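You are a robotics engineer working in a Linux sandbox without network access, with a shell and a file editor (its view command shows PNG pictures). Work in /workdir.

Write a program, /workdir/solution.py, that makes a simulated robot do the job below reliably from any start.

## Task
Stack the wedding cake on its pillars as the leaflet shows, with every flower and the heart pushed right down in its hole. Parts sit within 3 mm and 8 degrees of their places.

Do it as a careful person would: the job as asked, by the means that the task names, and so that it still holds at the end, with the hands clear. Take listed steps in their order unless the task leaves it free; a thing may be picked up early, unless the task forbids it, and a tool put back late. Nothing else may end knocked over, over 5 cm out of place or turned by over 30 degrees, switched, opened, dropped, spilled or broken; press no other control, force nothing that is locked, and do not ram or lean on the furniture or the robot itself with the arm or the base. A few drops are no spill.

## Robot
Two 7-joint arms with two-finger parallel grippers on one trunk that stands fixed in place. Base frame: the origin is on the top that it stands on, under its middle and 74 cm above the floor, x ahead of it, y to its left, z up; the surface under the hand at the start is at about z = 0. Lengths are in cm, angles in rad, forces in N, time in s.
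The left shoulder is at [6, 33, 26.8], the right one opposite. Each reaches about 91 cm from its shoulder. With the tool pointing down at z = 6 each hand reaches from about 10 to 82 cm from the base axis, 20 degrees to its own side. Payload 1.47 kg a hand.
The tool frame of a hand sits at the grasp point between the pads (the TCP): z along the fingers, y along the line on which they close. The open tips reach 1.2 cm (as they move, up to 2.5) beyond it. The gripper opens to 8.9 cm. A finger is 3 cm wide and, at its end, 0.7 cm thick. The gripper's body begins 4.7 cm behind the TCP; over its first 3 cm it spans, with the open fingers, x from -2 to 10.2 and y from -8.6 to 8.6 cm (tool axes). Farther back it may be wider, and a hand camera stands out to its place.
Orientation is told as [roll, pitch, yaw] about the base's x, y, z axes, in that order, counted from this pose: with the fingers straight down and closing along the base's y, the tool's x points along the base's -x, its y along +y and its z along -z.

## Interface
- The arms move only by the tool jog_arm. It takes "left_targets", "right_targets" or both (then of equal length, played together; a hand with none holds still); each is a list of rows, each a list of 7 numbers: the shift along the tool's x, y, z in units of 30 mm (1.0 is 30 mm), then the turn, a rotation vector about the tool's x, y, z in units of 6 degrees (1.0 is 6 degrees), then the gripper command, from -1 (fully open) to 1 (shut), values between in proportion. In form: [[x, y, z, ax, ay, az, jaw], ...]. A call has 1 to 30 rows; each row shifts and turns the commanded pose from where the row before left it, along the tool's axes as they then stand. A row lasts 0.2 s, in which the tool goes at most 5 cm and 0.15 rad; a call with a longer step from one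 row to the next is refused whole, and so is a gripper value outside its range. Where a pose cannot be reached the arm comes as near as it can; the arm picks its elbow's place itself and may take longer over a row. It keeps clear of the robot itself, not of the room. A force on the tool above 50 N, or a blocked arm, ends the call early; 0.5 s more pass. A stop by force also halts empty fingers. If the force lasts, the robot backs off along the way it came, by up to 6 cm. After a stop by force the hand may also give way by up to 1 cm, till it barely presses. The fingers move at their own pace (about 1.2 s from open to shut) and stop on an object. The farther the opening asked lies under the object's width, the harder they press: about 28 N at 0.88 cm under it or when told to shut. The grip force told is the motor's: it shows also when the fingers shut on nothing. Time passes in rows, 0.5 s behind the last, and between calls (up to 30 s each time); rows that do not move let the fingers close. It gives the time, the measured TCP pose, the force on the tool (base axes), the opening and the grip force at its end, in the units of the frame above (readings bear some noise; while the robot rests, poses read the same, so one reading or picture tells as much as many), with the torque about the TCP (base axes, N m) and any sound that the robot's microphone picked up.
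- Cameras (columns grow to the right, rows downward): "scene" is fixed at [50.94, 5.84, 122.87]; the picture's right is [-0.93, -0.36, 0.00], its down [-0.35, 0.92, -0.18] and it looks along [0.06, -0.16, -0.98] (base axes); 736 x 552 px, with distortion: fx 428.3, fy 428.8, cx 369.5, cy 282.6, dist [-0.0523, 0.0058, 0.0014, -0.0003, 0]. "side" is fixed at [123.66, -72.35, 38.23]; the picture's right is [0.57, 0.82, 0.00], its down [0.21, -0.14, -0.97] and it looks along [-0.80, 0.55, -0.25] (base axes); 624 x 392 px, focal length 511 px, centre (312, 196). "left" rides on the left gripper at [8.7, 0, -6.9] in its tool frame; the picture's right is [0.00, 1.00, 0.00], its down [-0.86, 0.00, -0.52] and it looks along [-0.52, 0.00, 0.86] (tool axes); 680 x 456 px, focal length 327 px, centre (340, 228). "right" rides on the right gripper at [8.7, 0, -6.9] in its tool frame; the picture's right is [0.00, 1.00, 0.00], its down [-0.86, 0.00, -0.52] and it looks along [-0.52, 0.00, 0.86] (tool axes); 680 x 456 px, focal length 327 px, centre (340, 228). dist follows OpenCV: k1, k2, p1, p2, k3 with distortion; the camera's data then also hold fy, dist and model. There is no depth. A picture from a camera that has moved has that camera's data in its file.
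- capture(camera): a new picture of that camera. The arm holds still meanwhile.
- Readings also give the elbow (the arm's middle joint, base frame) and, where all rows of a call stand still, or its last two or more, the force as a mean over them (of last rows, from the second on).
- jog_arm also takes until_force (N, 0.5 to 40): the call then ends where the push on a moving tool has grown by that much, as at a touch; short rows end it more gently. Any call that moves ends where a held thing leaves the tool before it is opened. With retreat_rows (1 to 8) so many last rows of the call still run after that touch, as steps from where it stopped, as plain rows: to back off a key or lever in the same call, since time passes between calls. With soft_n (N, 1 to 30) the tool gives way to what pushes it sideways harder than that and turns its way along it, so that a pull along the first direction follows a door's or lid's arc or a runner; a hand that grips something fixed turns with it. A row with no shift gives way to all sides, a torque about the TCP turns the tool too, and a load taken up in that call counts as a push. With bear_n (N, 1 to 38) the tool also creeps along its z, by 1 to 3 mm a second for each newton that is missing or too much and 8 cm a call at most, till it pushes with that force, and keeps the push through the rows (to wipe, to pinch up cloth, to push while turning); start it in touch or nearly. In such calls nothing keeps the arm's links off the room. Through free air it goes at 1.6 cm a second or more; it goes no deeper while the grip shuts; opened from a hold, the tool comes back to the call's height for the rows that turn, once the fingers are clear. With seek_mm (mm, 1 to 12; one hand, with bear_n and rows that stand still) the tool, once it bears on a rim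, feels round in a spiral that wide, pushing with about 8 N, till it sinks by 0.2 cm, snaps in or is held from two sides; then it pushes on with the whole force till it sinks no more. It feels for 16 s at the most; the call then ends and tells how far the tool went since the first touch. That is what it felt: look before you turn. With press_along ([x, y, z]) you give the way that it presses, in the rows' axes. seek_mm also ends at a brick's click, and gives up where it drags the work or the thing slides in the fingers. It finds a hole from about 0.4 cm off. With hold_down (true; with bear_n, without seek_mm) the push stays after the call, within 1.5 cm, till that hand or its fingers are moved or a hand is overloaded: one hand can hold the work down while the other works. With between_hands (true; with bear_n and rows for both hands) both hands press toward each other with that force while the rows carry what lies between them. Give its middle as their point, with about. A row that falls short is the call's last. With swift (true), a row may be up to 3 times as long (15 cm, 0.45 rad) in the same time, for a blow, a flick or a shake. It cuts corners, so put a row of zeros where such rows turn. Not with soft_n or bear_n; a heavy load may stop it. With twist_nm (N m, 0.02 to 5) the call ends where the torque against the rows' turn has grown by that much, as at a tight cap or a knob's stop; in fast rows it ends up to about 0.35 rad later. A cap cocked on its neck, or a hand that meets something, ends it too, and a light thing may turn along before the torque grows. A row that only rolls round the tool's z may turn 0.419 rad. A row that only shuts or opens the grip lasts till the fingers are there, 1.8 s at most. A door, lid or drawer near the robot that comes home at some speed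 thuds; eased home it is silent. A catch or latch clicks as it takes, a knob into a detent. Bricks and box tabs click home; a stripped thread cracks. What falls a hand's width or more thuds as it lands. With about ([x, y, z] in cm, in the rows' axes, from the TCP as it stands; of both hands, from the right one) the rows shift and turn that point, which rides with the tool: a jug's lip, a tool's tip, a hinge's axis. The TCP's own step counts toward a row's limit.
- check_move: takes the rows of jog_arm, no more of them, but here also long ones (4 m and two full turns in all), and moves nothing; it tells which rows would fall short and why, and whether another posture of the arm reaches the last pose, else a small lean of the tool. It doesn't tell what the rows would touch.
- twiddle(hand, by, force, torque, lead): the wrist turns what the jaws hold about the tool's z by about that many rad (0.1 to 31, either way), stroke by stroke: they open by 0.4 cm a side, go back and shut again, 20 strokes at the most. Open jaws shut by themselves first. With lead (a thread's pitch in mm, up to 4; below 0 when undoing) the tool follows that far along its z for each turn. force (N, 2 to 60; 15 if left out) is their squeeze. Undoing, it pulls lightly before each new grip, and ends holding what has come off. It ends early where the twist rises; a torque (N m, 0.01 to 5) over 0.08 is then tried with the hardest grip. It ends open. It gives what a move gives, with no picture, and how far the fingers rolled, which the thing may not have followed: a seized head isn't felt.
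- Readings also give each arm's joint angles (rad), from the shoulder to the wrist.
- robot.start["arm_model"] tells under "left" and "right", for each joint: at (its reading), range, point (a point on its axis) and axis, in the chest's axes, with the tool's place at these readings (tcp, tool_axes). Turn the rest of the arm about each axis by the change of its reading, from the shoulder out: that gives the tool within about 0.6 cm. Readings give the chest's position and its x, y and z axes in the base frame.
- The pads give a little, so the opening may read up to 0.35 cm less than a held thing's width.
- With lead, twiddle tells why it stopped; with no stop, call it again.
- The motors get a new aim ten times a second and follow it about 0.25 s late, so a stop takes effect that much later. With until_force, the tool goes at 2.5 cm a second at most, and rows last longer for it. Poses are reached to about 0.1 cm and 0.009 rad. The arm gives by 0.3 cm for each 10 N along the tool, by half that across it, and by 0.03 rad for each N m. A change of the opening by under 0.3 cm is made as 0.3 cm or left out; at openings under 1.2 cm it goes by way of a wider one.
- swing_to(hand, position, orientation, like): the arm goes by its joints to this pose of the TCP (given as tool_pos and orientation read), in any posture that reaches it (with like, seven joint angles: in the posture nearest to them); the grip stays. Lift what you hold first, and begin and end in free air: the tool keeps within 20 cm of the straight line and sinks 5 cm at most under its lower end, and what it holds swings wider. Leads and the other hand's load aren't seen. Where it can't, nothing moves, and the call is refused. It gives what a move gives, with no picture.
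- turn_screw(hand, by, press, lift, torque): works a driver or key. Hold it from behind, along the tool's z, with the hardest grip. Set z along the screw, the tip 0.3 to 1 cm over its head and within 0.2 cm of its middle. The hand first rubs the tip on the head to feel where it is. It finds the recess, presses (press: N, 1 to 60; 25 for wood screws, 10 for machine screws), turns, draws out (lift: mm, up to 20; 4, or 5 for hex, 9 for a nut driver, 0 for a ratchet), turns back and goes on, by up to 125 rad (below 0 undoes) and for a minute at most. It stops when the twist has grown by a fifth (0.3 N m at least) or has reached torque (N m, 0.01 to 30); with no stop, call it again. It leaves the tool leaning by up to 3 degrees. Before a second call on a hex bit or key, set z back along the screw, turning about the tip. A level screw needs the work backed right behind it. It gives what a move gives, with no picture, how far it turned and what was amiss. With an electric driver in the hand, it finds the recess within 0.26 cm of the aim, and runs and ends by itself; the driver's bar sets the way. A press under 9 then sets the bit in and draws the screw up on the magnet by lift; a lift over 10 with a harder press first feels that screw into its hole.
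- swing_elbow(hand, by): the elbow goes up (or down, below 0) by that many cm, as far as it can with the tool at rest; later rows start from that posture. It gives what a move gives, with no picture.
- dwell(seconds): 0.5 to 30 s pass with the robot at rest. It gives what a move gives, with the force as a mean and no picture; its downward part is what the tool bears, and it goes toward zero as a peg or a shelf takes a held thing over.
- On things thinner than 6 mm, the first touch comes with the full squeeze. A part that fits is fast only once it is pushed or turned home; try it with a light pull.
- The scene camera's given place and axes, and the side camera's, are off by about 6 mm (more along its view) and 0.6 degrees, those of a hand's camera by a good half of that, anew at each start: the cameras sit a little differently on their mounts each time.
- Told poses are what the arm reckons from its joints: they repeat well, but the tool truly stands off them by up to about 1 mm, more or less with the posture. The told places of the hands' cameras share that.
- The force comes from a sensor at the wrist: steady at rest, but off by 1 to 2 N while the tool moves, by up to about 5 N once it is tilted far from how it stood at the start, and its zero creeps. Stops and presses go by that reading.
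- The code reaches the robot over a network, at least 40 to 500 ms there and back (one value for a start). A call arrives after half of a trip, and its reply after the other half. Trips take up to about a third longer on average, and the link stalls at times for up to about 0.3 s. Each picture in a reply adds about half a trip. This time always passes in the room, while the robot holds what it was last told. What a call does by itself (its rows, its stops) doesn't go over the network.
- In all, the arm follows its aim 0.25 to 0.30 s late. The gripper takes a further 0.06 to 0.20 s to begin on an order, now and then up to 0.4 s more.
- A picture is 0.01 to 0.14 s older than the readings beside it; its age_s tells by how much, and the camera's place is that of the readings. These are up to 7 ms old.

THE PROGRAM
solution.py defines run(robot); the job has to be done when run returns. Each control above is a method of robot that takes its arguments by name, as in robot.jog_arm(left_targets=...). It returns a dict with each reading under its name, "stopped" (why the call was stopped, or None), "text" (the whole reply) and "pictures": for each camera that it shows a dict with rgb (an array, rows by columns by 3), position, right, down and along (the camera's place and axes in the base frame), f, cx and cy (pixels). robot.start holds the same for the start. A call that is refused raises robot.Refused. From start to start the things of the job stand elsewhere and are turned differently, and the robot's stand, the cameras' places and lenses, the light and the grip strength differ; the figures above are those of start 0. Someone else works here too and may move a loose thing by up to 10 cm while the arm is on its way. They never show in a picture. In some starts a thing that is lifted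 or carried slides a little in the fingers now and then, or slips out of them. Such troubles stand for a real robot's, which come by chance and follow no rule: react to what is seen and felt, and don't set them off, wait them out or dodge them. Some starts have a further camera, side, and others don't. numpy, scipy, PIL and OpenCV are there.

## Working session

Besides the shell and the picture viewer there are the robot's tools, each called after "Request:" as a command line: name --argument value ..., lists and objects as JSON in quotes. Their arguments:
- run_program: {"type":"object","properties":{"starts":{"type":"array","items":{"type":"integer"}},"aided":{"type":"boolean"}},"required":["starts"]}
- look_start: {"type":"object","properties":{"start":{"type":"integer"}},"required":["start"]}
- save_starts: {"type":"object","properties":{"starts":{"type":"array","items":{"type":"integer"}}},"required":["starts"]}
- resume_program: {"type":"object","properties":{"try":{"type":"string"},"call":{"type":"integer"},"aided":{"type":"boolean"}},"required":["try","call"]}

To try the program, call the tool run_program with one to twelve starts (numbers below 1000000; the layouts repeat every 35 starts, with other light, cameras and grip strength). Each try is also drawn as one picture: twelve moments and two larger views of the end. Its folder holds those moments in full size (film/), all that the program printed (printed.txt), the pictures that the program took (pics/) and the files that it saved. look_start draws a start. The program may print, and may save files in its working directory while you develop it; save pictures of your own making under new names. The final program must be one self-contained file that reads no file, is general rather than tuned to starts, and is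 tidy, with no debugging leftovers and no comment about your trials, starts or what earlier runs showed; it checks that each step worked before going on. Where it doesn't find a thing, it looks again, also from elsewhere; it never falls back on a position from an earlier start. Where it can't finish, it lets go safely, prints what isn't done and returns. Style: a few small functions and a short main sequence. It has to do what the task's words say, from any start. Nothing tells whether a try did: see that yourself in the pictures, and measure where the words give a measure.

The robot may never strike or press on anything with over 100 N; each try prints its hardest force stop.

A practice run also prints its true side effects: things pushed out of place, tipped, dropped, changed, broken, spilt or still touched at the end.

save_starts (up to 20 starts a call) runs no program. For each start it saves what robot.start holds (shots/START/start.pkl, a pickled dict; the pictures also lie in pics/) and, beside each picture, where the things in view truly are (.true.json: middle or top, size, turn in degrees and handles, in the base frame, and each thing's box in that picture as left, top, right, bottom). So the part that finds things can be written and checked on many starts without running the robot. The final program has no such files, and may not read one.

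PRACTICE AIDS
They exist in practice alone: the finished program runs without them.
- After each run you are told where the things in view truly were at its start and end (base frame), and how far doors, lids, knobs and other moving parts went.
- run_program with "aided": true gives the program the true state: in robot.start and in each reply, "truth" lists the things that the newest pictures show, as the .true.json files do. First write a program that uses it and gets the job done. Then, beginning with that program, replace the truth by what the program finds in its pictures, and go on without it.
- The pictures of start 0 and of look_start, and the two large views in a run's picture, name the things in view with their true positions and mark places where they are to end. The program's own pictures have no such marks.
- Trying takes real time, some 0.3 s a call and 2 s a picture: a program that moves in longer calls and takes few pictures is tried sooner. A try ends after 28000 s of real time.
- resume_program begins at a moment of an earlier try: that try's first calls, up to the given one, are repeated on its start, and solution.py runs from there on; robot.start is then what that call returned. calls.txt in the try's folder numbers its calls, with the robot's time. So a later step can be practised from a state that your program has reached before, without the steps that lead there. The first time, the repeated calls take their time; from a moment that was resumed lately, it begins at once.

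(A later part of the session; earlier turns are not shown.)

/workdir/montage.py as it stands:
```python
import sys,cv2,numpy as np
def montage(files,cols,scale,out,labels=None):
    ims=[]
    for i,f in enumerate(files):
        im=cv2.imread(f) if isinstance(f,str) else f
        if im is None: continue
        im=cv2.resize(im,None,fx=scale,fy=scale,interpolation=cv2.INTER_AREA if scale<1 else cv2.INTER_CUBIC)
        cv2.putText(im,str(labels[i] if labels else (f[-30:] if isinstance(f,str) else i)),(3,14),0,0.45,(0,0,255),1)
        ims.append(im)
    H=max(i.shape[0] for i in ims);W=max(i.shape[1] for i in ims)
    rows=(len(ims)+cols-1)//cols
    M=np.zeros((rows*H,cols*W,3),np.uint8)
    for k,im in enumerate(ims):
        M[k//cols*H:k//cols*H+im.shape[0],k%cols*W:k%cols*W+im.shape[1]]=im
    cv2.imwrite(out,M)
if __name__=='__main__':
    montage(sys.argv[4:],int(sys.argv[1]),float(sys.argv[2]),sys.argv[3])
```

```bash
cd /workdir && cat src/d_job.py src/z_dev.py build.sh dev/offline.py dev/show.py
```

```text
# ---------------------------------------------------------------- the table and what stands on it

FIXTURES = ([solid((0, 0), -9, -1, 200), solid((0, 0), 0, 7.5, 5.2), solid((-3, 0), 7, 10, 0, (10, 2.8))]
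            + [solid((1.5 - z / 4, 0), z - 5, z + 5, 3) for z in range(15, 70, 10)])
LOOKOUTS = {"right": [(56, -20), (48, -5), (62, -34), (36, -18)], "left": [(29, 14), (42, 2), (26, 28), (22, 4)]}


class World:
    """The robot, and what is known of the things before it."""

    def __init__(self, robot):
        self.robot, self.state = robot, dict(robot.start)
        self.left, self.right = Arm(self, "left"), Arm(self, "right")
        self.mounts = {camera: np.zeros(6) for camera in ("left", "right", "scene")}
        self.rack, self.tiers = new_kit()
        self.stands, self.loose = [], []

    def call(self, control, **arguments):
        reply = getattr(self.robot, control)(**arguments)
        self.state.update(reply)
        return reply

    def capture(self, camera):
        return View(camera, self.call("capture", camera=camera)["pictures"][camera], self.mounts[camera])

    def other(self, arm):
        return self.left if arm is self.right else self.right

    def solids(self, without=None):
        things = [holder for holder in (self.rack, *self.tiers) if holder.base is not None] + self.loose
        return FIXTURES + self.stands + [piece for thing in things if thing is not without for piece in thing.solids()]


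def overview(world, number):
    return [arm.look(np.array([*LOOKOUTS[arm.name][number], 0.0]), 50 + 4 * (number > 0), pitch=90) for arm in (world.right, world.left)]


def survey(world):
    """Finds the rack and the tiers, and from close views of them how the hand cameras sit."""
    bottom, middle, top = world.tiers
    views, levels = [], {world.rack: 0, bottom: 0, middle: STAND_TOP, top: STAND_TOP}
    for number in range(len(LOOKOUTS["right"])):
        views += overview(world, number)
        missing = [holder for holder in levels if not locate(holder, views, levels[holder])]
        if not missing:
            break
    else:
        raise Trouble(f"the {missing[0].name} is not in sight")
    world.rack.filled = set(range(len(RACK_SLOTS)))
    for arm, sights in ((world.left, ((top, 0), (middle, -60), (middle, 60), (bottom, 0))),
                        (world.right, ((bottom, -70), (bottom, 70), (world.rack, 0)))):
        world.other(arm).park()
        views += [arm.look(holder.base + holder.height * UP, 30 if holder is world.rack else 23, twist) for holder, twist in sights]
    for _ in range(2):
        refine(list(levels), views, [world.mounts["left"], world.mounts["right"]])
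    taken, empty = occupancy(world.rack, views)
    world.rack.filled = {slot for slot, (kind, _, _) in enumerate(RACK_SLOTS) if slot in taken or slot not in empty or kind not in FLOWERS}


def remeasure(world, holder, arm):
    """Looks at a holder from above, and from elsewhere if need be, and takes its pose anew."""
    views = []
    for distance, twist in ((24, 0), (36, 50), (46, -50)):
        views.append(arm.look(holder.base + holder.height * UP, distance + 6 * (holder is world.rack), twist))
        if locate(holder, views[-1:], holder.base[2], holder.base):
            return refine([holder], views[-1:])
    raise Trouble(f"the {holder.name} is not in sight")


# ---------------------------------------------------------------- flowers, pillars and the heart

def grasp(world, arm, part, solids):
    """The best grasp of an upright part: tool position, rotation, way back and entry posture."""
    kind = part.kind
    yaws = bearing(part.face) + np.array([90, -90]) if kind is HEART else np.arange(0, 360, 15.0)
    rotations = tool(yaws)
    positions = part.head - rotations[:, :, 2] * (tip_reach(kind.width) - kind.bite)
    costs = np.abs(wrap(yaws - 180)) / 90
    best, q = arm.choose(positions, rotations, costs, 7 * UP, kind.width + 1.2, solids)
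    return positions[best], rotations[best], 7 * UP, q


def pick(world, arm, kind):
    rack = world.rack
    slots = [slot for slot in sorted(rack.filled) if RACK_SLOTS[slot][0] is kind]
    if not slots:
        return False
    slot = slots[0]
    part = rack.part(slot)
    rack.filled.discard(slot)
    position, rotation, back, q = grasp(world, arm, part, world.solids())
    rack.filled.add(slot)
    arm.fingers(kind.width + 1.2)
    arm.travel(position + back, rotation, q)
    view = world.capture(arm.name)
    log("before pick", kind.name, occupancy(rack, [view]), slot)
    if arm.jog(position, rotation, until_force=6):
        raise Trouble("the hand met something on its way down")
    arm.fingers(kind.width - (0.7 if kind in FLOWERS else 1.2))
    position, rotation = arm.pose
    log("gripped", arm.gap, arm.read("finger_force"))
    rack.filled.discard(slot)
    arm.load = part.moved(-rotation.T @ position, rotation.T)
    arm.load.tip[1] = 0
    arm.shift((RACK_TOP - kind.racked + 2.5) * UP)
    return True


def upright(load, yaws):
    """Tool rotations that point the load straight down."""
    return turn(UP, yaws) @ Rotation.align_vectors([-UP], [TOOL_DOWN @ load.axis])[0].as_matrix() @ TOOL_DOWN


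def insert(world, arm, tier, slot):
    kind, hole, seat = arm.load.kind, tier.hole(slot), tier.part(slot)
    hover = 1.6 if kind.shank < 0.5 else 3.6
    yaws = tier.yaw + np.arange(0, 360, 60.0) if kind is HEART else np.arange(0, 360, 15.0)
    rotations = upright(arm.load, yaws)
    back = (kind.sink + hover) * UP
    best, q = arm.choose(seat.tip - rotations @ arm.load.tip, rotations, np.abs(wrap(yaws - 180)) / 90, back, kind.width + 1.0, world.solids())
    rotation = rotations[best]
    arm.travel(seat.tip + back - rotation @ arm.load.tip, rotation, q)
    own, across = world.capture(arm.name), world.capture(world.other(arm).name)
    seen = own.hole_near(hole, kind.hole, 0.6)
    log("hover", kind.name, "hole off", None if seen is None else (seen - hole).round(2), "gap", arm.gap, record=dict(load=arm.load, pose=arm.pose, hole=hole))
    hole = hole if seen is None else seen
    position, rotation = arm.pose
    before = arm.load
    after = refit(arm.load.moved(position, rotation), [own, across], 1.0).moved(-rotation.T @ position, rotation.T)
    log("  refit", (after.tip - before.tip).round(2), (after.head - before.head).round(2))
    if kind in FLOWERS:
        arm.load = after
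    rotation = upright(arm.load, yaws[best])
    arm.jog(hole + 0.4 * UP - rotation @ arm.load.tip, rotation)
    for force in (3, 6, 12, 18):
        arm.jog(hole - (kind.sink + 0.6) * UP - rotation @ arm.load.tip, rotation, step=0.5, until_force=force)
        depth = hole[2] - arm.load.moved(*arm.pose).tip[2]
        log("  push", force, "depth", round(depth, 2), arm.read("contact_force"), arm.gap)
        if depth < 0.1:
            raise Trouble(f"a {kind.name} missed its hole")
        if depth > kind.sink - 0.15:
            break
    arm.load = None
    arm.fingers(kind.width + 1.0)
    tier.filled.add(slot)
    arm.shift((kind.head + kind.bite + 1.5) * UP)


def press(arm, part):
    """Pushes a part right down with the shut fingers; tells how much too high it still stands."""
    arm.fingers(0.3)
    rotation = arm.pose[1]
    top = part.along(0) + tip_reach(0.3) * UP
    arm.jog(top + 1.0 * UP, rotation)
    arm.jog(top - 0.6 * UP, rotation, step=0.3, until_force=4)
    proud = arm.pose[0][2] - top[2]
    arm.shift(3 * UP)
    return proud


def fill(world, tier, kind):
    arm = world.right
    slots = [slot for slot, (wanted, _, _) in enumerate(tier.slots) if wanted is kind]
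    for slot in sorted(slots, key=lambda slot: tier.hole(slot)[1]):
        if pick(world, arm, kind):
            world.left.aim_camera(tier.hole(slot) + (2 if kind.shank < 0.5 else 6) * UP, 25, -90, 18)
            insert(world, arm, tier, slot)
            log("  proud", round(press(arm, tier.part(slot)), 2))


# ---------------------------------------------------------------- tiers

CRADLE_GAP = 5.0


def cradle(plate, tilt, lean):
    """A hand at the +x side of a plate, its slanted fingers under the rim: pose from the plate's middle."""
    rotation = turn(X, lean) @ tool(180 * (tilt > 0), tilt)
    edges = np.array([[-1.55 * np.sign(tilt), side * CRADLE_GAP / 2, tip_reach(CRADLE_GAP) - 1.7] for side in (-1, 1)]) @ rotation.T
    edges += np.outer((edges[:, 2].mean() - edges[:, 2]) / rotation[2, 2], rotation[:, 2])
    chord = edges[1] - edges[0]
    outward = unit(np.cross(chord, UP)) * np.sign(chord[1])
    square = turn(UP, -bearing(outward))
    return square @ (outward * np.sqrt(plate ** 2 - chord @ chord / 4) - edges.mean(0)), square @ rotation


def carry_path(start, goal, spin):
    """Middles and turns of a tier on its way up, across and down."""
    high = max(start[2], goal[2]) + 2.5
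    corners = np.array([[*start, 0], [*start[:2], high, 0], [*goal[:2], high, spin], [*goal, spin]])
    return np.concatenate([np.linspace(a, b, count, endpoint=False) for a, b, count in zip(corners, corners[1:], (5, 12, 1))] + [corners[3:]])


def holds(world, arm, tier, path):
    """For each side of the tier that this hand can carry it by: cost, pose from its middle, entry posture."""
    shapes = list(product((-14, -20, -28, 16, 25), (-24, -12, 0, 12, 24)))
    sides = np.arange(-10, 135, 5.0) + 180 * (arm is world.right)
    local = [cradle(tier.plate, *shape) for shape in shapes]
    offsets = np.concatenate([turn(UP, sides) @ position for position, _ in local])
    rotations = np.concatenate([turn(UP, sides) @ rotation for _, rotation in local])
    costs = np.repeat([abs(lean) / 40 + abs(abs(tilt) - 22) / 30 for tilt, lean in shapes], len(sides))
    sides, solids = np.tile(sides, len(shapes)), world.solids(without=tier)
    room = np.min([arm.room(path[k, :3] + (offsets + out * heading(sides)) @ turn(UP, path[k, 3]).T, turn(UP, path[k, 3]) @ rotations, CRADLE_GAP, solids)
                   for k, out in ((0, 0), (0, 0.8), (1, 0), (-1, 0), (-1, 1.2))], 0)
    keep = np.flatnonzero(room > 0.2)
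    if not len(keep):
        return []
    q, awkward = arm.chain.postures(path[0, :3] + offsets[keep], rotations[keep], arm.side)
    entry, able = arm.chain.inverse(path[0, :3] + offsets[keep] + 10 * UP, rotations[keep], q, 10)
    for *middle, spin in path[1:]:
        before = q
        q, reached = arm.chain.inverse(middle + offsets[keep] @ turn(UP, spin).T, turn(UP, spin) @ rotations[keep], q, 5)
        able &= reached & (np.abs(q - before).max(1) < 0.7)
    total = costs[keep] + 1.5 * (2 - room[keep]).clip(0) + awkward / 2
    return [(total[i], sides[k], offsets[k], rotations[k], entry[i]) for i, k in enumerate(keep) if able[i] and np.isfinite(total[i])]


def plan_carry(world, tier, goal, yaw):
    """The path for a tier, and the two hands' holds that lie about opposite each other."""
    plans = []
    least = wrap(yaw - tier.yaw, 120)
    for spin in (least, least - 120 * np.sign(least)):
        path = carry_path(tier.base, goal, spin)
        left, right = (holds(world, arm, tier, path) for arm in (world.left, world.right))
        plans += [(a[0] + b[0] + abs(b[1] - a[1] - 180) / 10 + abs(spin) / 60, path, {world.left: a[1:], world.right: b[1:]})
                  for a, b in product(left, right) if abs(b[1] - a[1] - 180) <= 15]
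    if not plans:
        raise Trouble(f"there is no way to hold the {tier.name}")
    return min(plans, key=lambda plan: plan[0])[1:]


class Cradle:
    """Both hands, moved as one about the middle of a tier."""

    def __init__(self, world, grips):
        self.world, self.grips = world, grips
        self.aims = {arm: arm.pose for arm in grips}

    def move(self, stations, out, step=1.5, **guard):
        """Goes through stations (x, y, z, turn), the fingers `out` from the rim; tells whether it was stopped."""
        rows = {arm: [] for arm in self.grips}
        for *middle, spin in stations:
            goals = {arm: (middle + turn(UP, spin) @ (offset + out * heading(side)), turn(UP, spin) @ rotation)
                     for arm, (side, offset, rotation, _) in self.grips.items()}
            count = max(len(rows_between(self.aims[arm], goals[arm], arm.jaw, step)) for arm in rows)
            for arm in rows:
                rows[arm] += rows_between(self.aims[arm], goals[arm], arm.jaw, step, count)
            self.aims = goals
        for first in range(0, len(rows[self.world.left]), 30):
            if self.world.call("jog_arm", **{f"{arm.name}_targets": rows[arm][first:first + 30] for arm in rows}, **guard)["stopped"]:
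                self.aims = {arm: arm.pose for arm in rows}
                return True
        return False

    def forces(self):
        """The weight on the hands, and how hard they squeeze."""
        self.world.call("dwell", seconds=0.5)
        forces = {arm: arm.read("contact_force") for arm in self.grips}
        return -sum(forces.values())[2], np.mean([force @ heading(self.grips[arm][0]) for arm, force in forces.items()])


def stack(world, tier, below):
    pillar = below.part(len(below.slots) - 1)
    goal = np.array([*below.base[:2], pillar.along(0)[2]])
    world.right.park()
    remeasure(world, tier, world.left)
    path, grips = plan_carry(world, tier, goal, below.yaw)
    log("carry", tier.name, tier.base, "spin", path[-1, 3], [(side, np.degrees(np.arccos(-rotation[2, 2])).round(), q.round(1)) for side, _, rotation, q in grips.values()])
    for arm, (side, offset, rotation, q) in grips.items():
        arm.fingers(CRADLE_GAP)
        arm.travel(tier.base + offset + 0.8 * heading(side) + 10 * UP, rotation, q)
    log("before lift", occupancy(tier, [world.capture("left"), world.capture("right")]))
    hands = Cradle(world, grips)
    if hands.move(path[:1], 0.8, until_force=5):
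        raise Trouble("a hand met something on its way down")
    log("  down", [(arm.pose[0] - hands.aims[arm][0]).round(2) for arm in grips])
    empty, _ = hands.forces()
    hands.move(path[:1], -0.3, 0.3)
    log("  in", np.round(hands.forces(), 1), empty)
    hands.move([path[0] + [0, 0, 1.5, 0]], -0.3, 0.4)
    log("  up", np.round(hands.forces(), 1))
    hands.move(path[1:-1], -0.3)
    log("  over", np.round(hands.forces(), 1), [(arm.pose[0] - hands.aims[arm][0]).round(2) for arm in grips])
    for rise in (1.3, 0.9, 0.6, 0.3, 0, -0.3):
        hands.move([path[-1] + [0, 0, rise, 0]], -0.3, 0.3)
        log("  rise", rise, np.round(hands.forces(), 1))
    hands.move([path[-1] + [0, 0, -0.3, 0]], 1.2, 0.3)
    hands.move([path[-1] + [0, 0, 10, 0]], 2.0)
    world.stands.append(solid(tier.base, 0, STAND_TOP, tier.radius * 0.8))
    tier.base, tier.yaw = goal, tier.yaw + path[-1, 3]
    world.left.park()
    remeasure(world, tier, world.right)
    log("  placed off", (tier.base - goal).round(2), round(wrap(tier.yaw - below.yaw, 120), 1))


def run(robot):
    world = World(robot)
    bottom, middle, top = world.tiers
    try:
        survey(world)
        log("survey", [(h.base[:2].round(2), round(h.yaw, 1)) for h in (world.rack, *world.tiers)], {k: v.round(2) for k, v in world.mounts.items()}, set(range(16)) - world.rack.filled, record=dict(mounts=world.mounts))
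        fill(world, bottom, RED)
        fill(world, bottom, LONG)
        stack(world, middle, bottom)
        fill(world, middle, PURPLE)
        fill(world, middle, SHORT)
        stack(world, top, middle)
        fill(world, top, DAISY)
        fill(world, top, HEART)
        world.right.park()
        world.left.park()
    except Trouble as trouble:
        log("TROUBLE", trouble, say=True, record=dump(world))
        for camera in ("left", "right", "scene"):
            world.capture(camera)


import pickle as _pickle
_LOG = {"calls": 0, "t": 0, "records": [], "shots": 0}
np.set_printoptions(suppress=True, legacy="1.25")
_plain_call = World.call


def _counted(self, control, **arguments):
    try:
        reply = _plain_call(self, control, **arguments)
    except self.robot.Refused as error:
        log("REFUSED", control, str(error)[:150], say=True)
        raise
    _LOG["calls"] += 1
    _LOG["shots"] += control == "capture"
    _LOG["t"] = reply.get("t")
    if reply.get("stopped") and "changed by as much as was asked" not in reply["stopped"]:
        log("STOPPED", control, reply["stopped"][:200], say=True)
    if reply.get("sound"):
        log("SOUND", reply["sound"], say=True)
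    return reply


World.call = _counted


def dump(world):
    return dict(state={k: v for k, v in world.state.items() if k != "pictures"}, holders=[(h.base, h.yaw, h.filled) for h in (world.rack, *world.tiers)],
                stands=world.stands, mounts=world.mounts, jaws=(world.left.jaw, world.right.jaw))


def log(*words, record=None, say=False):
    with open("log.txt", "a") as file:
        print(f"[{_LOG['calls']}|p{_LOG['shots']}]", *words, file=file)
    if say:
        print(f"[{_LOG['calls']}|p{_LOG['shots']}]", *words)
    if record is not None:
        _LOG["records"].append((_LOG["shots"], words[:2], {k: (dict(vars(v), kind=v.kind.name) if isinstance(v, Part) else v) for k, v in record.items()}))
        _pickle.dump(_LOG["records"], open("records.pkl", "wb"))
#!/bin/bash
cd /workdir && cat src/a_kit.py src/b_arm.py src/c_see.py src/d_job.py src/z_dev.py "$@" > solution.py && python3 -m py_compile solution.py
import sys,time;sys.path.insert(0,'/workdir')
exec(open('/workdir/solution.py').read())
import geo,glob,os,pickle
def V(f,mount=None):
    return View(f.split('_')[-1][:-4],geo.loadpic(f),np.zeros(6) if mount is None else mount)
sys.path.insert(0,'/workdir/dev')
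from show import pics
from montage import montage
def recs(run): return pickle.load(open(glob.glob(f'/workdir/runs/{run}*')[0]+'/records.pkl','rb'))
def PV(run,n):
    f=pics(run)[n-1];v=V(f);v.mount=recs(run)[0][2]['mounts'][v.camera];return v
KINDS={k.name:k for k in (RED,PURPLE,DAISY,HEART,LONG,SHORT)}
def mkpart(d): return Part(KINDS[d['kind']],d['tip'],d['axis'],d['face'])
def draw(v,parts,half=60,k=3,at=None):
    c=v.pixel(parts[0].tip*.7+.3*parts[0].head if at is None else at);M=np.array([[k,0,k*(half-c[0])],[0,k,k*(half-c[1])]])
    im=cv2.warpAffine(np.ascontiguousarray(v.picture['rgb'][...,::-1]),M,(2*half*k,2*half*k),flags=cv2.INTER_CUBIC)
    for p,col in zip(parts,((0,0,255),(255,128,0),(0,255,255))):
        K=p.kind;side=unit(np.cross(p.axis,p.tip-v.frame[0]))
        for s in(-1,1):
            up=np.r_[0,np.linspace(2.2*K.shank,K.length-K.head,10)];r=np.r_[K.tip,[K.shank]*9,K.width/2]
            for u in v.pixel(p.tip-up[:,None]*p.axis+s*r[:,None]*side): cv2.circle(im,tuple(np.round(M@[*u,1]).astype(int)),1,col,-1)
    return im
def hovers(run,kinds=None,half=None,k=None):
    ims=[];lab=[]
    for n,w,r in recs(run):
        if w[0]!='hover' or (kinds and w[1] not in kinds): continue
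        views=[PV(run,n-1),PV(run,n)];P,R=r['pose'];p=mkpart(r['load']).moved(P,R);t=time.time();f=refit(p,views,1.0)
        print(run,n,w[1],((f.tip-p.tip)@R).round(2),((f.head-p.head)@R).round(2),[outline_score(v,p.kind,f.tip[None],f.axis[None])[0].round(2) for v in views],round(time.time()-t,2))
        for v in views: ims.append(draw(v,[f,p],*((half,k) if half else (45,3) if p.kind.shank<.5 else (68,2))));lab.append(f'{run} p{n}')
    return ims,lab
#!/usr/bin/env python3
# show.py RUN cols scale idx...   (idx = picture numbers pN as in the log, 1-based; optional crop x0:y0:x1:y1 after @)
import sys,glob,cv2;sys.path.insert(0,'/workdir')
from montage import montage
def pics(run):
    d=glob.glob(f'/workdir/runs/{run}*')[0]
    return [f for f in sorted(glob.glob(d+'/pics/*.png'),key=lambda f:int(f.split('/')[-1].split('_')[0])) if '/000_' not in f]
if __name__=='__main__':
    ims=[];lab=[];run=sys.argv[1]
    for a in sys.argv[4:]:
        a,_,c=a.partition('@')
        if '/' in a: run,a=a.split('/')
        f=pics(run)[int(a)-1 if int(a)>0 else int(a)];im=cv2.imread(f)
        if c: x0,y0,x1,y1=map(int,c.split(':'));im=im[y0:y1,x0:x1]
        ims.append(im);lab.append(f'{run} p{a} '+f.split('/')[-1])
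    montage(ims,int(sys.argv[2]),float(sys.argv[3]),'/workdir/tmp/m.png',lab)
```

```bash
cd /workdir && ./build.sh
```

```text
(no output)
```

Request:
run_program --starts '[0,3,6]'

```text
start 0: the program crashed; ended at 535 s after 313 calls; force stops 0; side effects: none; picture: runs/010_start0/film.png
truly, at the start (base frame, cm): bottom cake tier middle [47.6, -6.6, 4.4], turned 138.0 degrees; large sugar rose middle [69.4, -36.6, 3.6], turned 135.0 degrees; large sugar rose middle [65.2, -32.4, 3.6], turned 135.0 degrees; large sugar rose middle [61.0, -28.1, 3.6], turned 135.0 degrees; long cake pillar middle [65.5, -40.6, 7.4], turned 135.0 degrees; long cake pillar middle [61.2, -36.3, 7.4], turned 135.0 degrees; long cake pillar middle [57.0, -32.1, 7.4], turned 135.0 degrees; middle cake tier middle [24.1, 8.0, 7.0], turned 142.0 degrees; small sugar rose middle [73.4, -32.7, 3.4], turned 135.0 degrees; small sugar rose middle [69.2, -28.4, 3.4], turned 135.0 degrees; small sugar rose middle [64.9, -24.2, 3.4], turned 135.0 degrees; short cake pillar middle [60.7, -19.9, 6.6], turned 135.0 degrees; short cake pillar middle [56.7, -23.9, 6.6], turned 135.0 degrees; short cake pillar middle [52.8, -27.9, 6.6], turned 135.0 degrees; top cake tier middle [24.3, 28.3, 6.7], turned 142.0 degrees; yellow sugar daisy middle [77.4, -28.7, 3.2], turned 135.0 degrees
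truly, at the end (base frame, cm): bottom cake tier middle [47.6, -6.6, 4.4], turned 138.0 degrees; large sugar rose middle [52.7, -1.0, 8.7], turned 135.0 degrees; large sugar rose middle [40.3, -5.0, 8.7], turned 136.0 degrees; large sugar rose middle [49.9, -13.7, 8.7], turned 136.0 degrees; long cake pillar middle [45.8, -0.9, 7.8], turned 134.0 degrees; long cake pillar middle [53.5, -7.9, 7.8], turned 134.0 degrees; long cake pillar middle [43.6, -11.0, 7.8], turned 134.0 degrees; middle cake tier middle [47.7, -6.5, 17.3], turned 138.0 degrees; small sugar rose middle [51.2, -2.7, 21.0], turned 140.0 degrees; small sugar rose middle [42.6, -5.5, 21.0], turned 136.0 degrees; small sugar rose middle [49.2, -11.5, 21.0], turned 139.0 degrees; short cake pillar middle [46.4, -2.5, 20.5], turned 150.0 degrees; short cake pillar middle [51.8, -7.4, 20.5], turned 150.0 degrees; short cake pillar middle [44.8, -9.7, 20.5], turned 106.0 degrees; top cake tier middle [24.3, 28.3, 6.7], turned 142.0 degrees; yellow sugar daisy middle [77.4, -28.7, 3.2], turned 135.0 degrees
[308|p50] REFUSED swing_to it found no way there; nothing moved
[309|p50] REFUSED swing_to it found no way there; nothing moved
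[310|p50] REFUSED swing_to it found no way there; nothing moved
[310|p50] TROUBLE the right arm cannot swing there
Traceback (most recent call last):
  File "solution.py", line 937, in run
    stack(world, top, middle)
    ~~~~~^^^^^^^^^^^^^^^^^^^^
  File "solution.py", line 901, in stack
    arm.travel(tier.base + offset + 0.8 * heading(side) + 10 * UP, rotation, q)
    ~~~~~~~~~~^^^^^^^^^^^^^^^^^^^^^^^^^^^^^^^^^^^^^^^^^^^^^^^^^^^^^^^^^^^^^^^^^
  File "solution.py", line 358, in travel
    self.swing(via)
    ~~~~~~~~~~^^^^^
  File "solution.py", line 350, in swing
    return self.swing(q, pose, splits - 1)
           ~~~~~~~~~~^^^^^^^^^^^^^^^^^^^^^
  File "solution.py", line 350, in swing
    return self.swing(q, pose, splits - 1)
           ~~~~~~~~~~^^^^^^^^^^^^^^^^^^^^^
  File "solution.py", line 348, in swing
    raise Trouble(f"the {self.name} arm cannot swing there") from None
<run_path>.Trouble: the right arm cannot swing there

During handling of the above exception, another exception occurred:

Traceback (most recent call last):
  File "solution.py", line 943, in run
    log("TROUBLE", trouble, say=True, record=dump(world))
    ~~~^^^^^^^^^^^^^^^^^^^^^^^^^^^^^^^^^^^^^^^^^^^^^^^^^^
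  File "solution.py", line 985, in log
    _pickle.dump(_LOG["records"], open("records.pkl", "wb"))
    ~~~~~~~~~~~~^^^^^^^^^^^^^^^^^^^^^^^^^^^^^^^^^^^^^^^^^^^^
_pickle.PicklingError: Can't pickle <class '<run_path>.Trouble'>: import of module '<run_path>' failed

start 3: the program ran to its end; ended at 853 s after 438 calls; force stops 0; side effects: none; picture: runs/010_start3/film.png
truly, at the start (base frame, cm): bottom cake tier middle [50.4, -3.8, 4.4], turned -139.0 degrees; large sugar rose middle [69.4, -36.6, 3.6], turned 135.0 degrees; large sugar rose middle [65.2, -32.4, 3.6], turned 135.0 degrees; large sugar rose middle [61.0, -28.1, 3.6], turned 135.0 degrees; long cake pillar middle [65.5, -40.6, 7.4], turned 135.0 degrees; long cake pillar middle [61.2, -36.3, 7.4], turned 135.0 degrees; long cake pillar middle [57.0, -32.1, 7.4], turned 135.0 degrees; middle cake tier middle [24.5, 6.3, 7.0], turned 141.0 degrees; small sugar rose middle [73.4, -32.7, 3.4], turned 135.0 degrees; small sugar rose middle [69.2, -28.4, 3.4], turned 135.0 degrees; small sugar rose middle [64.9, -24.2, 3.4], turned 135.0 degrees; short cake pillar middle [60.7, -19.9, 6.6], turned 135.0 degrees; short cake pillar middle [56.7, -23.9, 6.6], turned 135.0 degrees; short cake pillar middle [52.7, -27.9, 6.6], turned 135.0 degrees; top cake tier middle [24.8, 26.6, 6.7], turned 141.0 degrees; yellow sugar daisy middle [77.4, -28.7, 3.2], turned 135.0 degrees
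truly, at the end (base frame, cm): bottom cake tier middle [50.4, -3.8, 4.4], turned -139.0 degrees; large sugar rose middle [45.4, 1.9, 8.7], turned 136.0 degrees; large sugar rose middle [57.7, -2.3, 8.7], turned 136.0 degrees; large sugar rose middle [48.0, -10.9, 8.7], turned 136.0 degrees; long cake pillar middle [52.3, 1.9, 7.8], turned 136.0 degrees; long cake pillar middle [44.5, -5.0, 7.7], turned 135.0 degrees; long cake pillar middle [54.4, -8.3, 7.7], turned 135.0 degrees; middle cake tier middle [50.4, -3.8, 17.3], turned 102.0 degrees; small sugar rose middle [46.9, 0.1, 21.0], turned 135.0 degrees; small sugar rose middle [55.4, -2.7, 21.0], turned 136.0 degrees; short cake pillar middle [51.8, 0.3, 20.4], turned 121.0 degrees; short cake pillar middle [46.2, -4.7, 20.4], turned 119.0 degrees; short cake pillar middle [53.3, -7.0, 20.4], turned 159.0 degrees; top cake tier middle [50.5, -3.9, 28.8], turned -138.0 degrees; yellow sugar daisy middle [48.3, -1.6, 32.0], turned 135.0 degrees; yellow sugar daisy middle [53.5, -3.2, 32.0], turned 143.0 degrees
[224|p37] STOPPED jog_arm stopped in row 1 (right hand): the held thing left the tool; the commanded pose is now the measured one
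[391|p59] STOPPED jog_arm stopped in row 1 (right hand): the held thing left the tool; the commanded pose is now the measured one
[414|p62] STOPPED jog_arm stopped in row 1 (right hand): the held thing left the tool; the commanded pose is now the measured one
[436|p65] STOPPED jog_arm stopped in row 2 (right hand): the held thing left the tool; the commanded pose is now the measured one

start 6: the program crashed; ended at 848 s after 423 calls; force stops 0; side effects: none; picture: runs/010_start6/film.png
truly, at the start (base frame, cm): bottom cake tier middle [47.3, -5.9, 4.4], turned -130.0 degrees; large sugar rose middle [69.4, -36.6, 3.6], turned 135.0 degrees; large sugar rose middle [65.2, -32.4, 3.6], turned 135.0 degrees; large sugar rose middle [61.0, -28.1, 3.6], turned 135.0 degrees; long cake pillar middle [65.5, -40.6, 7.4], turned 135.0 degrees; long cake pillar middle [61.2, -36.3, 7.4], turned 135.0 degrees; long cake pillar middle [57.0, -32.1, 7.4], turned 135.0 degrees; middle cake tier middle [24.1, 7.4, 7.0], turned 136.0 degrees; small sugar rose middle [73.4, -32.7, 3.4], turned 135.0 degrees; small sugar rose middle [69.2, -28.4, 3.4], turned 135.0 degrees; small sugar rose middle [64.9, -24.2, 3.4], turned 135.0 degrees; short cake pillar middle [60.7, -19.9, 6.6], turned 135.0 degrees; short cake pillar middle [56.7, -23.9, 6.6], turned 135.0 degrees; short cake pillar middle [52.7, -27.9, 6.6], turned 135.0 degrees; top cake tier middle [26.0, 27.6, 6.7], turned 136.0 degrees; yellow sugar daisy middle [77.4, -28.7, 3.2], turned 135.0 degrees
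truly, at the end (base frame, cm): bottom cake tier middle [47.3, -5.9, 4.4], turned -130.0 degrees; large sugar rose middle [41.5, -1.0, 8.7], turned 136.0 degrees; large sugar rose middle [54.3, -3.3, 8.7], turned 135.0 degrees; large sugar rose middle [46.0, -13.3, 8.7], turned 136.0 degrees; long cake pillar middle [48.4, 0.1, 7.8], turned 137.0 degrees; long cake pillar middle [41.6, -7.9, 7.7], turned 144.0 degrees; long cake pillar middle [51.9, -9.7, 7.7], turned 136.0 degrees; middle cake tier middle [47.3, -5.8, 17.3], turned 110.0 degrees; small sugar rose middle [43.3, -2.4, 21.0], turned 141.0 degrees; small sugar rose middle [52.2, -4.0, 21.0], turned 136.0 degrees; small sugar rose middle [46.4, -10.9, 21.0], turned 142.0 degrees; short cake pillar middle [48.1, -1.5, 20.5], turned 134.0 degrees; short cake pillar middle [43.3, -7.2, 20.4], turned 120.0 degrees; short cake pillar middle [50.6, -8.5, 20.4], turned 134.0 degrees; top cake tier middle [47.3, -5.7, 28.8], turned 110.0 degrees; yellow sugar daisy middle [45.0, -3.7, 32.0], turned 136.0 degrees
[358|p56] STOPPED jog_arm stopped in row 1 (right hand): the held thing left the tool; the commanded pose is now the measured one
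[423|p65] STOPPED swing_to stopped (right hand): the held thing left the tool; the commanded pose is now the measured one
[423|p65] TROUBLE the right arm was stopped: stopped (right hand): the held thing left the tool; the commanded pose is now the measured one
Traceback (most recent call last):
  File "solution.py", line 940, in run
    world.right.park()
    ~~~~~~~~~~~~~~~~^^
  File "solution.py", line 406, in park
    self.travel(at, rotation, self.chain.postures(at[None], rotation[None], self.side)[0][0])
    ~~~~~~~~~~~^^^^^^^^^^^^^^^^^^^^^^^^^^^^^^^^^^^^^^^^^^^^^^^^^^^^^^^^^^^^^^^^^^^^^^^^^^^^^^
  File "solution.py", line 359, in travel
    self.swing(goal, (position, rotation))
    ~~~~~~~~~~^^^^^^^^^^^^^^^^^^^^^^^^^^^^
  File "solution.py", line 353, in swing
    raise Trouble(f"the {self.name} arm was stopped: {reply['stopped']}")
<run_path>.Trouble: the right arm was stopped: stopped (right hand): the held thing left the tool; the commanded pose is now the measured one

During handling of the above exception, another exception occurred:

Traceback (most recent call last):
  File "solution.py", line 943, in run
    log("TROUBLE", trouble, say=True, record=dump(world))
    ~~~^^^^^^^^^^^^^^^^^^^^^^^^^^^^^^^^^^^^^^^^^^^^^^^^^^
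  File "solution.py", line 985, in log
    _pickle.dump(_LOG["records"], open("records.pkl", "wb"))
    ~~~~~~~~~~~~^^^^^^^^^^^^^^^^^^^^^^^^^^^^^^^^^^^^^^^^^^^^
_pickle.PicklingError: Can't pickle <class '<run_path>.Trouble'>: import of module '<run_path>' failed
```

```bash
cd /workdir && cut -c1-260 runs/010_start3/log.txt
```

```text
[20|p9] survey [(array([ 64.95, -28.31]), 135.0), (array([50.33, -3.81]), 101.4), (array([24.52,  6.26]), 21.2), (array([24.82, 26.53]), 21.1)] {'left': array([ 0.16,  0.11, -0.37, -0.08,  0.08,  0.03]), 'right': array([ 0.14,  0.06, -0.57,  0.19,  0.1 ,  0.27
[24|p10] before pick large rose ({2, 5, 6, 7, 8, 9, 10, 13}, {0, 13, 4, 12}) 5
[26|p10] gripped 3.37 16.5
[32|p12] hover large rose hole off [ 0.03 -0.05  0.  ] gap 3.37
[32|p12]   refit [ 0.24  0.07 -0.13] [ 0.1  -0.01 -0.13]
[34|p12]   push 3 depth 2.26 [-0.1 -0.2  1. ] 3.37
[40|p12]   proud 0.02
[44|p13] before pick large rose ({3, 6, 7, 9, 10, 11, 13, 14}, {8, 12, 5, 14}) 6
[46|p13] gripped 3.37 16.2
[52|p15] hover large rose hole off [0.04 0.02 0.  ] gap 3.37
[52|p15]   refit [ 0.12 -0.03 -0.12] [-0.01 -0.01 -0.12]
[54|p15]   push 3 depth 2.31 [0.2 0.  0.9] 3.37
[60|p15]   proud -0.01
[64|p16] before pick large rose ({7, 9, 10, 11, 13, 14, 15}, {4, 5, 6, 8, 12, 15}) 7
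[66|p16] gripped 3.37 16.8
[72|p18] hover large rose hole off [ 0.   -0.01 -0.  ] gap 3.37
[72|p18]   refit [ 0.28 -0.06 -0.24] [ 0.14  0.03 -0.24]
[74|p18]   push 3 depth 2.15 [0.8 0.1 0.8] 3.37
[75|p18]   push 6 depth 2.15 [ 0.5 -0.1  0.7] 3.37
[76|p18]   push 12 depth 2.15 [ 0.4 -0.5  1.1] 3.37
[77|p18]   push 18 depth 2.15 [-0.1 -0.8  0.9] 3.37
[83|p18]   proud 0.02
[86|p19] before pick long pillar ({1, 2, 3, 4, 8, 9}, {0, 5, 6}) 1
[88|p19] gripped 2.26 28.0
[94|p21] hover long pillar hole off [ 0.04 -0.02  0.  ] gap 2.26
[94|p21]   refit [ 0.1  -0.09  0.3 ] [0.23 0.08 0.3 ]
[96|p21]   push 3 depth 7.48 [0.6 0.2 0.3] 2.26
[102|p21]   proud -0.07
[105|p22] before pick long pillar ({0, 2, 3, 4, 8, 9, 10, 13}, {0, 1, 4, 5, 6, 7, 8, 12}) 2
[107|p22] gripped 2.26 27.6
[113|p24] hover long pillar hole off [-0.   -0.03  0.  ] gap 2.26
[113|p24]   refit [ 0.11 -0.1   0.04] [ 0.15 -0.09  0.04]
[115|p24]   push 3 depth 0.75 [ 0.1  0.1 -0.3] 2.26
[116|p24]   push 6 depth 7.51 [0.  0.1 0.7] 2.26
[122|p24]   proud -0.06
[125|p25] before pick long pillar ({0, 3, 4, 8, 9, 10, 11, 13, 14}, {0, 1, 2, 4, 5, 6, 7, 8, 12}) 3
[127|p25] gripped 2.26 28.1
[133|p27] hover long pillar hole off [0.02 0.02 0.  ] gap 2.26
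[133|p27]   refit [0.2  0.08 0.02] [ 0.17 -0.01  0.02]
[135|p27]   push 3 depth 7.52 [-0.1 -0.6  1.3] 2.26
[141|p27]   proud -0.05
[144|p28] carry middle tier [24.52738141  6.23091547  4.        ] spin -39.774565896715416 [(45.0, 14.0, array([ 0.6, -0.3, -0. ,  2.6,  0.3,  0.9, -2. ])), (225.0, 20.0, array([ 1.4, -0.5, -0.1,  2.9, -0.5,  0.5,  0.9]))]
[152|p30] before lift (set(), {0, 1, 2, 3, 4, 5})
[153|p30]   down [array([ 0.03, -0.06, -0.  ]), array([0.06, 0.06, 0.04])]
[156|p30]   in [0.7 4.3] -0.0
[158|p30]   up [4.4 4. ]
[161|p30]   over [4.4 4.1] [array([ 0.17,  0.07, -0.  ]), array([-0.17,  0.03, -0.29])]
[163|p30]   rise 1.3 [4.1 3.5]
[165|p30]   rise 0.9 [4.  3.7]
[167|p30]   rise 0.6 [3.9 3.9]
[169|p30]   rise 0.3 [3.1 3.7]
[171|p30]   rise 0 [0.2 3.9]
[173|p30]   rise -0.3 [-2.1  3. ]
[179|p31]   placed off [-0.03  0.01  0.  ] 0.4
[183|p32] before pick small rose ({9, 10, 11, 13, 14}, {1, 2, 3, 4, 5, 6, 7, 12, 13}) 9
[185|p32] gripped 2.77 15.9
[192|p34] hover small rose hole off [ 0.1  -0.05  0.  ] gap 2.77
[192|p34]   refit [ 0.2  -0.05 -0.23] [-0.   -0.02 -0.23]
[194|p34]   push 3 depth 2.23 [0.1 0.1 0.8] 2.77
[195|p34]   push 6 depth 2.23 [ 0.2 -0.1  0.7] 2.77
[196|p34]   push 12 depth 2.22 [-1.1 -1.  10.5] 2.77
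[197|p34]   push 18 depth 2.45 [-2.9 -2.4 19.3] 2.77
[203|p34]   proud -0.05
[207|p35] before pick small rose ({3, 10, 11, 13, 14, 15}, {0, 1, 2, 3, 5, 6, 7, 9, 12}) 10
[209|p35] gripped 2.77 16.4
[215|p37] hover small rose hole off [0.12 0.01 0.  ] gap 2.77
[215|p37]   refit [ 0.23  0.03 -0.29] [-0.06 -0.   -0.28]
[217|p37]   push 3 depth 1.39 [0.1 0.  0.5] 2.77
[218|p37]   push 6 depth 2.14 [-0.3 -0.4  1.4] 2.77
[219|p37]   push 12 depth 2.2 [ 0.6 -0.3 11.3] 2.77
[220|p37]   push 18 depth 2.31 [ 1.5  0.2 18.5] 2.77
[224|p37] STOPPED jog_arm stopped in row 1 (right hand): the held thing left the tool; the commanded pose is now the measured one
[226|p37]   proud -0.05
[230|p38] before pick small rose ({11, 13, 14, 15}, {0, 1, 2, 3, 6, 8, 9, 10, 12, 15}) 11
[232|p38] gripped 2.77 16.5
[238|p40] hover small rose hole off [0.04 0.   0.  ] gap 2.77
[238|p40]   refit [ 0.27 -0.03 -0.24] [ 0.15 -0.02 -0.24]
[240|p40]   push 3 depth 2.2 [ 0.  -0.3  0.8] 2.77
[241|p40]   push 6 depth 2.21 [ 0.4 -0.4  0.6] 2.77
[242|p40]   push 12 depth 2.23 [-0.7 -0.4 11.3] 2.77
[243|p40]   push 18 depth 2.33 [-2.  -0.6 19.4] 2.77
[249|p40]   proud -0.03
[253|p41] before pick short pillar ({0, 8, 4}, {1, 2, 5}) 0
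[255|p41] gripped 1.92 28.0
[261|p43] hover short pillar hole off [ 0.1  -0.03  0.  ] gap 1.92
[261|p43]   refit [ 0.23 -0.08  0.75] [ 0.21 -0.16  0.75]
[263|p43]   push 3 depth 6.59 [ 0.4 -0.6  1. ] 1.92
[269|p43]   proud -0.03
[273|p44] before pick short pillar ({8, 4}, {0, 1, 2, 3, 5, 6, 9, 12}) 4
[275|p44] gripped 1.92 28.2
[282|p46] hover short pillar hole off [ 0.03 -0.08  0.  ] gap 1.92
[282|p46]   refit [ 0.07 -0.14  0.  ] [ 0.16 -0.05  0.  ]
[284|p46]   push 3 depth 6.55 [ 0.2 -0.5  0.8] 1.92
[290|p46]   proud -0.02
[294|p47] before pick short pillar ({8, 13}, {0, 1, 2, 3, 4, 5, 6, 7, 9, 10, 12}) 8
[296|p47] gripped 1.92 27.7
[303|p49] hover short pillar hole off [ 0.06 -0.03  0.  ] gap 1.92
[303|p49]   refit [ 0.16  0.08 -0.03] [ 0.22  0.12 -0.03]
[305|p49]   push 3 depth 6.55 [0.1 0.1 0.9] 1.92
[311|p49]   proud -0.01
[314|p50] carry top tier [24.77909391 26.52929496  4.        ] spin 80.54475303192797 [(50.0, 25.0, array([-0.2, -0.4, -0. ,  2.7,  0.3,  1.2,  0.5])), (230.0, 20.0, array([ 1.3,  0.2,  0.1,  2.2, -0.4,  0.5,  0.8]))]
[320|p52] before lift (set(), {0, 1, 2, 3})
[321|p52]   down [array([-0.06,  0.01,  0.04]), array([-0.02,  0.05,  0.  ])]
[324|p52]   in [-0.6  3.8] -0.5
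[326|p52]   up [1.6 4. ]
[329|p52]   over [ 1.7 -0.2] [array([-0.05, -0.04, -0.08]), array([ 0.06, -0.25, -0.08])]
[331|p52]   rise 1.3 [1.5 0.3]
[333|p52]   rise 0.9 [ 1.5 -0. ]
[335|p52]   rise 0.6 [1.5 0.2]
[337|p52]   rise 0.3 [ 1.5 -0.2]
[339|p52]   rise 0 [-0. -0.]
[341|p52]   rise -0.3 [-1.2 -0.1]
[346|p53]   placed off [-0.02 -0.08  0.  ] 0.4
[350|p54] before pick daisy ({13, 14, 15}, {1, 2, 3, 5, 6, 7, 8, 9, 10, 11, 13, 15}) 13
[352|p54] gripped 2.37 16.2
[359|p56] hover daisy hole off [ 0.05 -0.03  0.  ] gap 2.37
[359|p56]   refit [ 0.2  -0.09 -0.21] [ 0.11  0.04 -0.2 ]
[361|p56]   push 3 depth 2.2 [0.2 0.  0.9] 2.37
[362|p56]   push 6 depth 2.21 [ 0.1 -0.2  1.4] 2.37
[363|p56]   push 12 depth 2.24 [-0.2 -0.1 11. ] 2.37
[364|p56]   push 18 depth 2.43 [-0.4 -0.8 18.3] 2.33
[370|p56]   proud 0.01
[374|p57] before pick daisy ({14, 15}, {0, 2, 3, 4, 6, 7, 9, 10, 11, 12, 13}) 14
[376|p57] gripped 2.37 16.2
[382|p59] hover daisy hole off [0.07 0.02 0.  ] gap 2.37
[382|p59]   refit [ 0.4  -0.24 -0.31] [ 0.06  0.06 -0.28]
[384|p59]   push 3 depth 2.19 [-0.1 -0.1  0.6] 2.33
[385|p59]   push 6 depth 2.2 [0.5 0.  0.9] 2.33
[386|p59]   push 12 depth 2.24 [ 1.   0.2 11. ] 2.33
[387|p59]   push 18 depth 2.24 [ 1.7  0.  20.4] 2.33
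[391|p59] STOPPED jog_arm stopped in row 1 (right hand): the held thing left the tool; the commanded pose is now the measured one
[393|p59]   proud 0.07
[397|p60] before pick daisy ({15}, {0, 1, 3, 4, 5, 7, 10, 11, 13, 14}) 15
[399|p60] gripped 2.37 16.4
[405|p62] hover daisy hole off [0.1  0.07 0.  ] gap 2.33
[405|p62]   refit [ 0.35 -0.17 -0.27] [-0.13  0.03 -0.23]
[407|p62]   push 3 depth 1.38 [ 0.3 -0.2 -0.7] 2.33
[408|p62]   push 6 depth 2.1 [ 0.1 -0.3  1.7] 2.33
[409|p62]   push 12 depth 2.16 [-1.1  0.  12.4] 2.33
[410|p62]   push 18 depth 2.2 [-1.9 -0.3 21.9] 2.33
[414|p62] STOPPED jog_arm stopped in row 1 (right hand): the held thing left the tool; the commanded pose is now the measured one
[416|p62]   proud 0.12
[420|p63] before pick heart (set(), {0, 1, 4, 5, 8, 9, 13}) 12
[422|p63] gripped 0.59 27.5
[428|p65] hover heart hole off [ 0.16 -0.04  0.  ] gap 0.59
[428|p65]   refit [ 0.09  0.02 -0.31] [ 0.37  0.04 -0.31]
[430|p65]   push 3 depth 2.4 [-0.7  0.4  1.2] 0.59
[436|p65] STOPPED jog_arm stopped in row 2 (right hand): the held thing left the tool; the commanded pose is now the measured one
[436|p65]   proud 0.02
```

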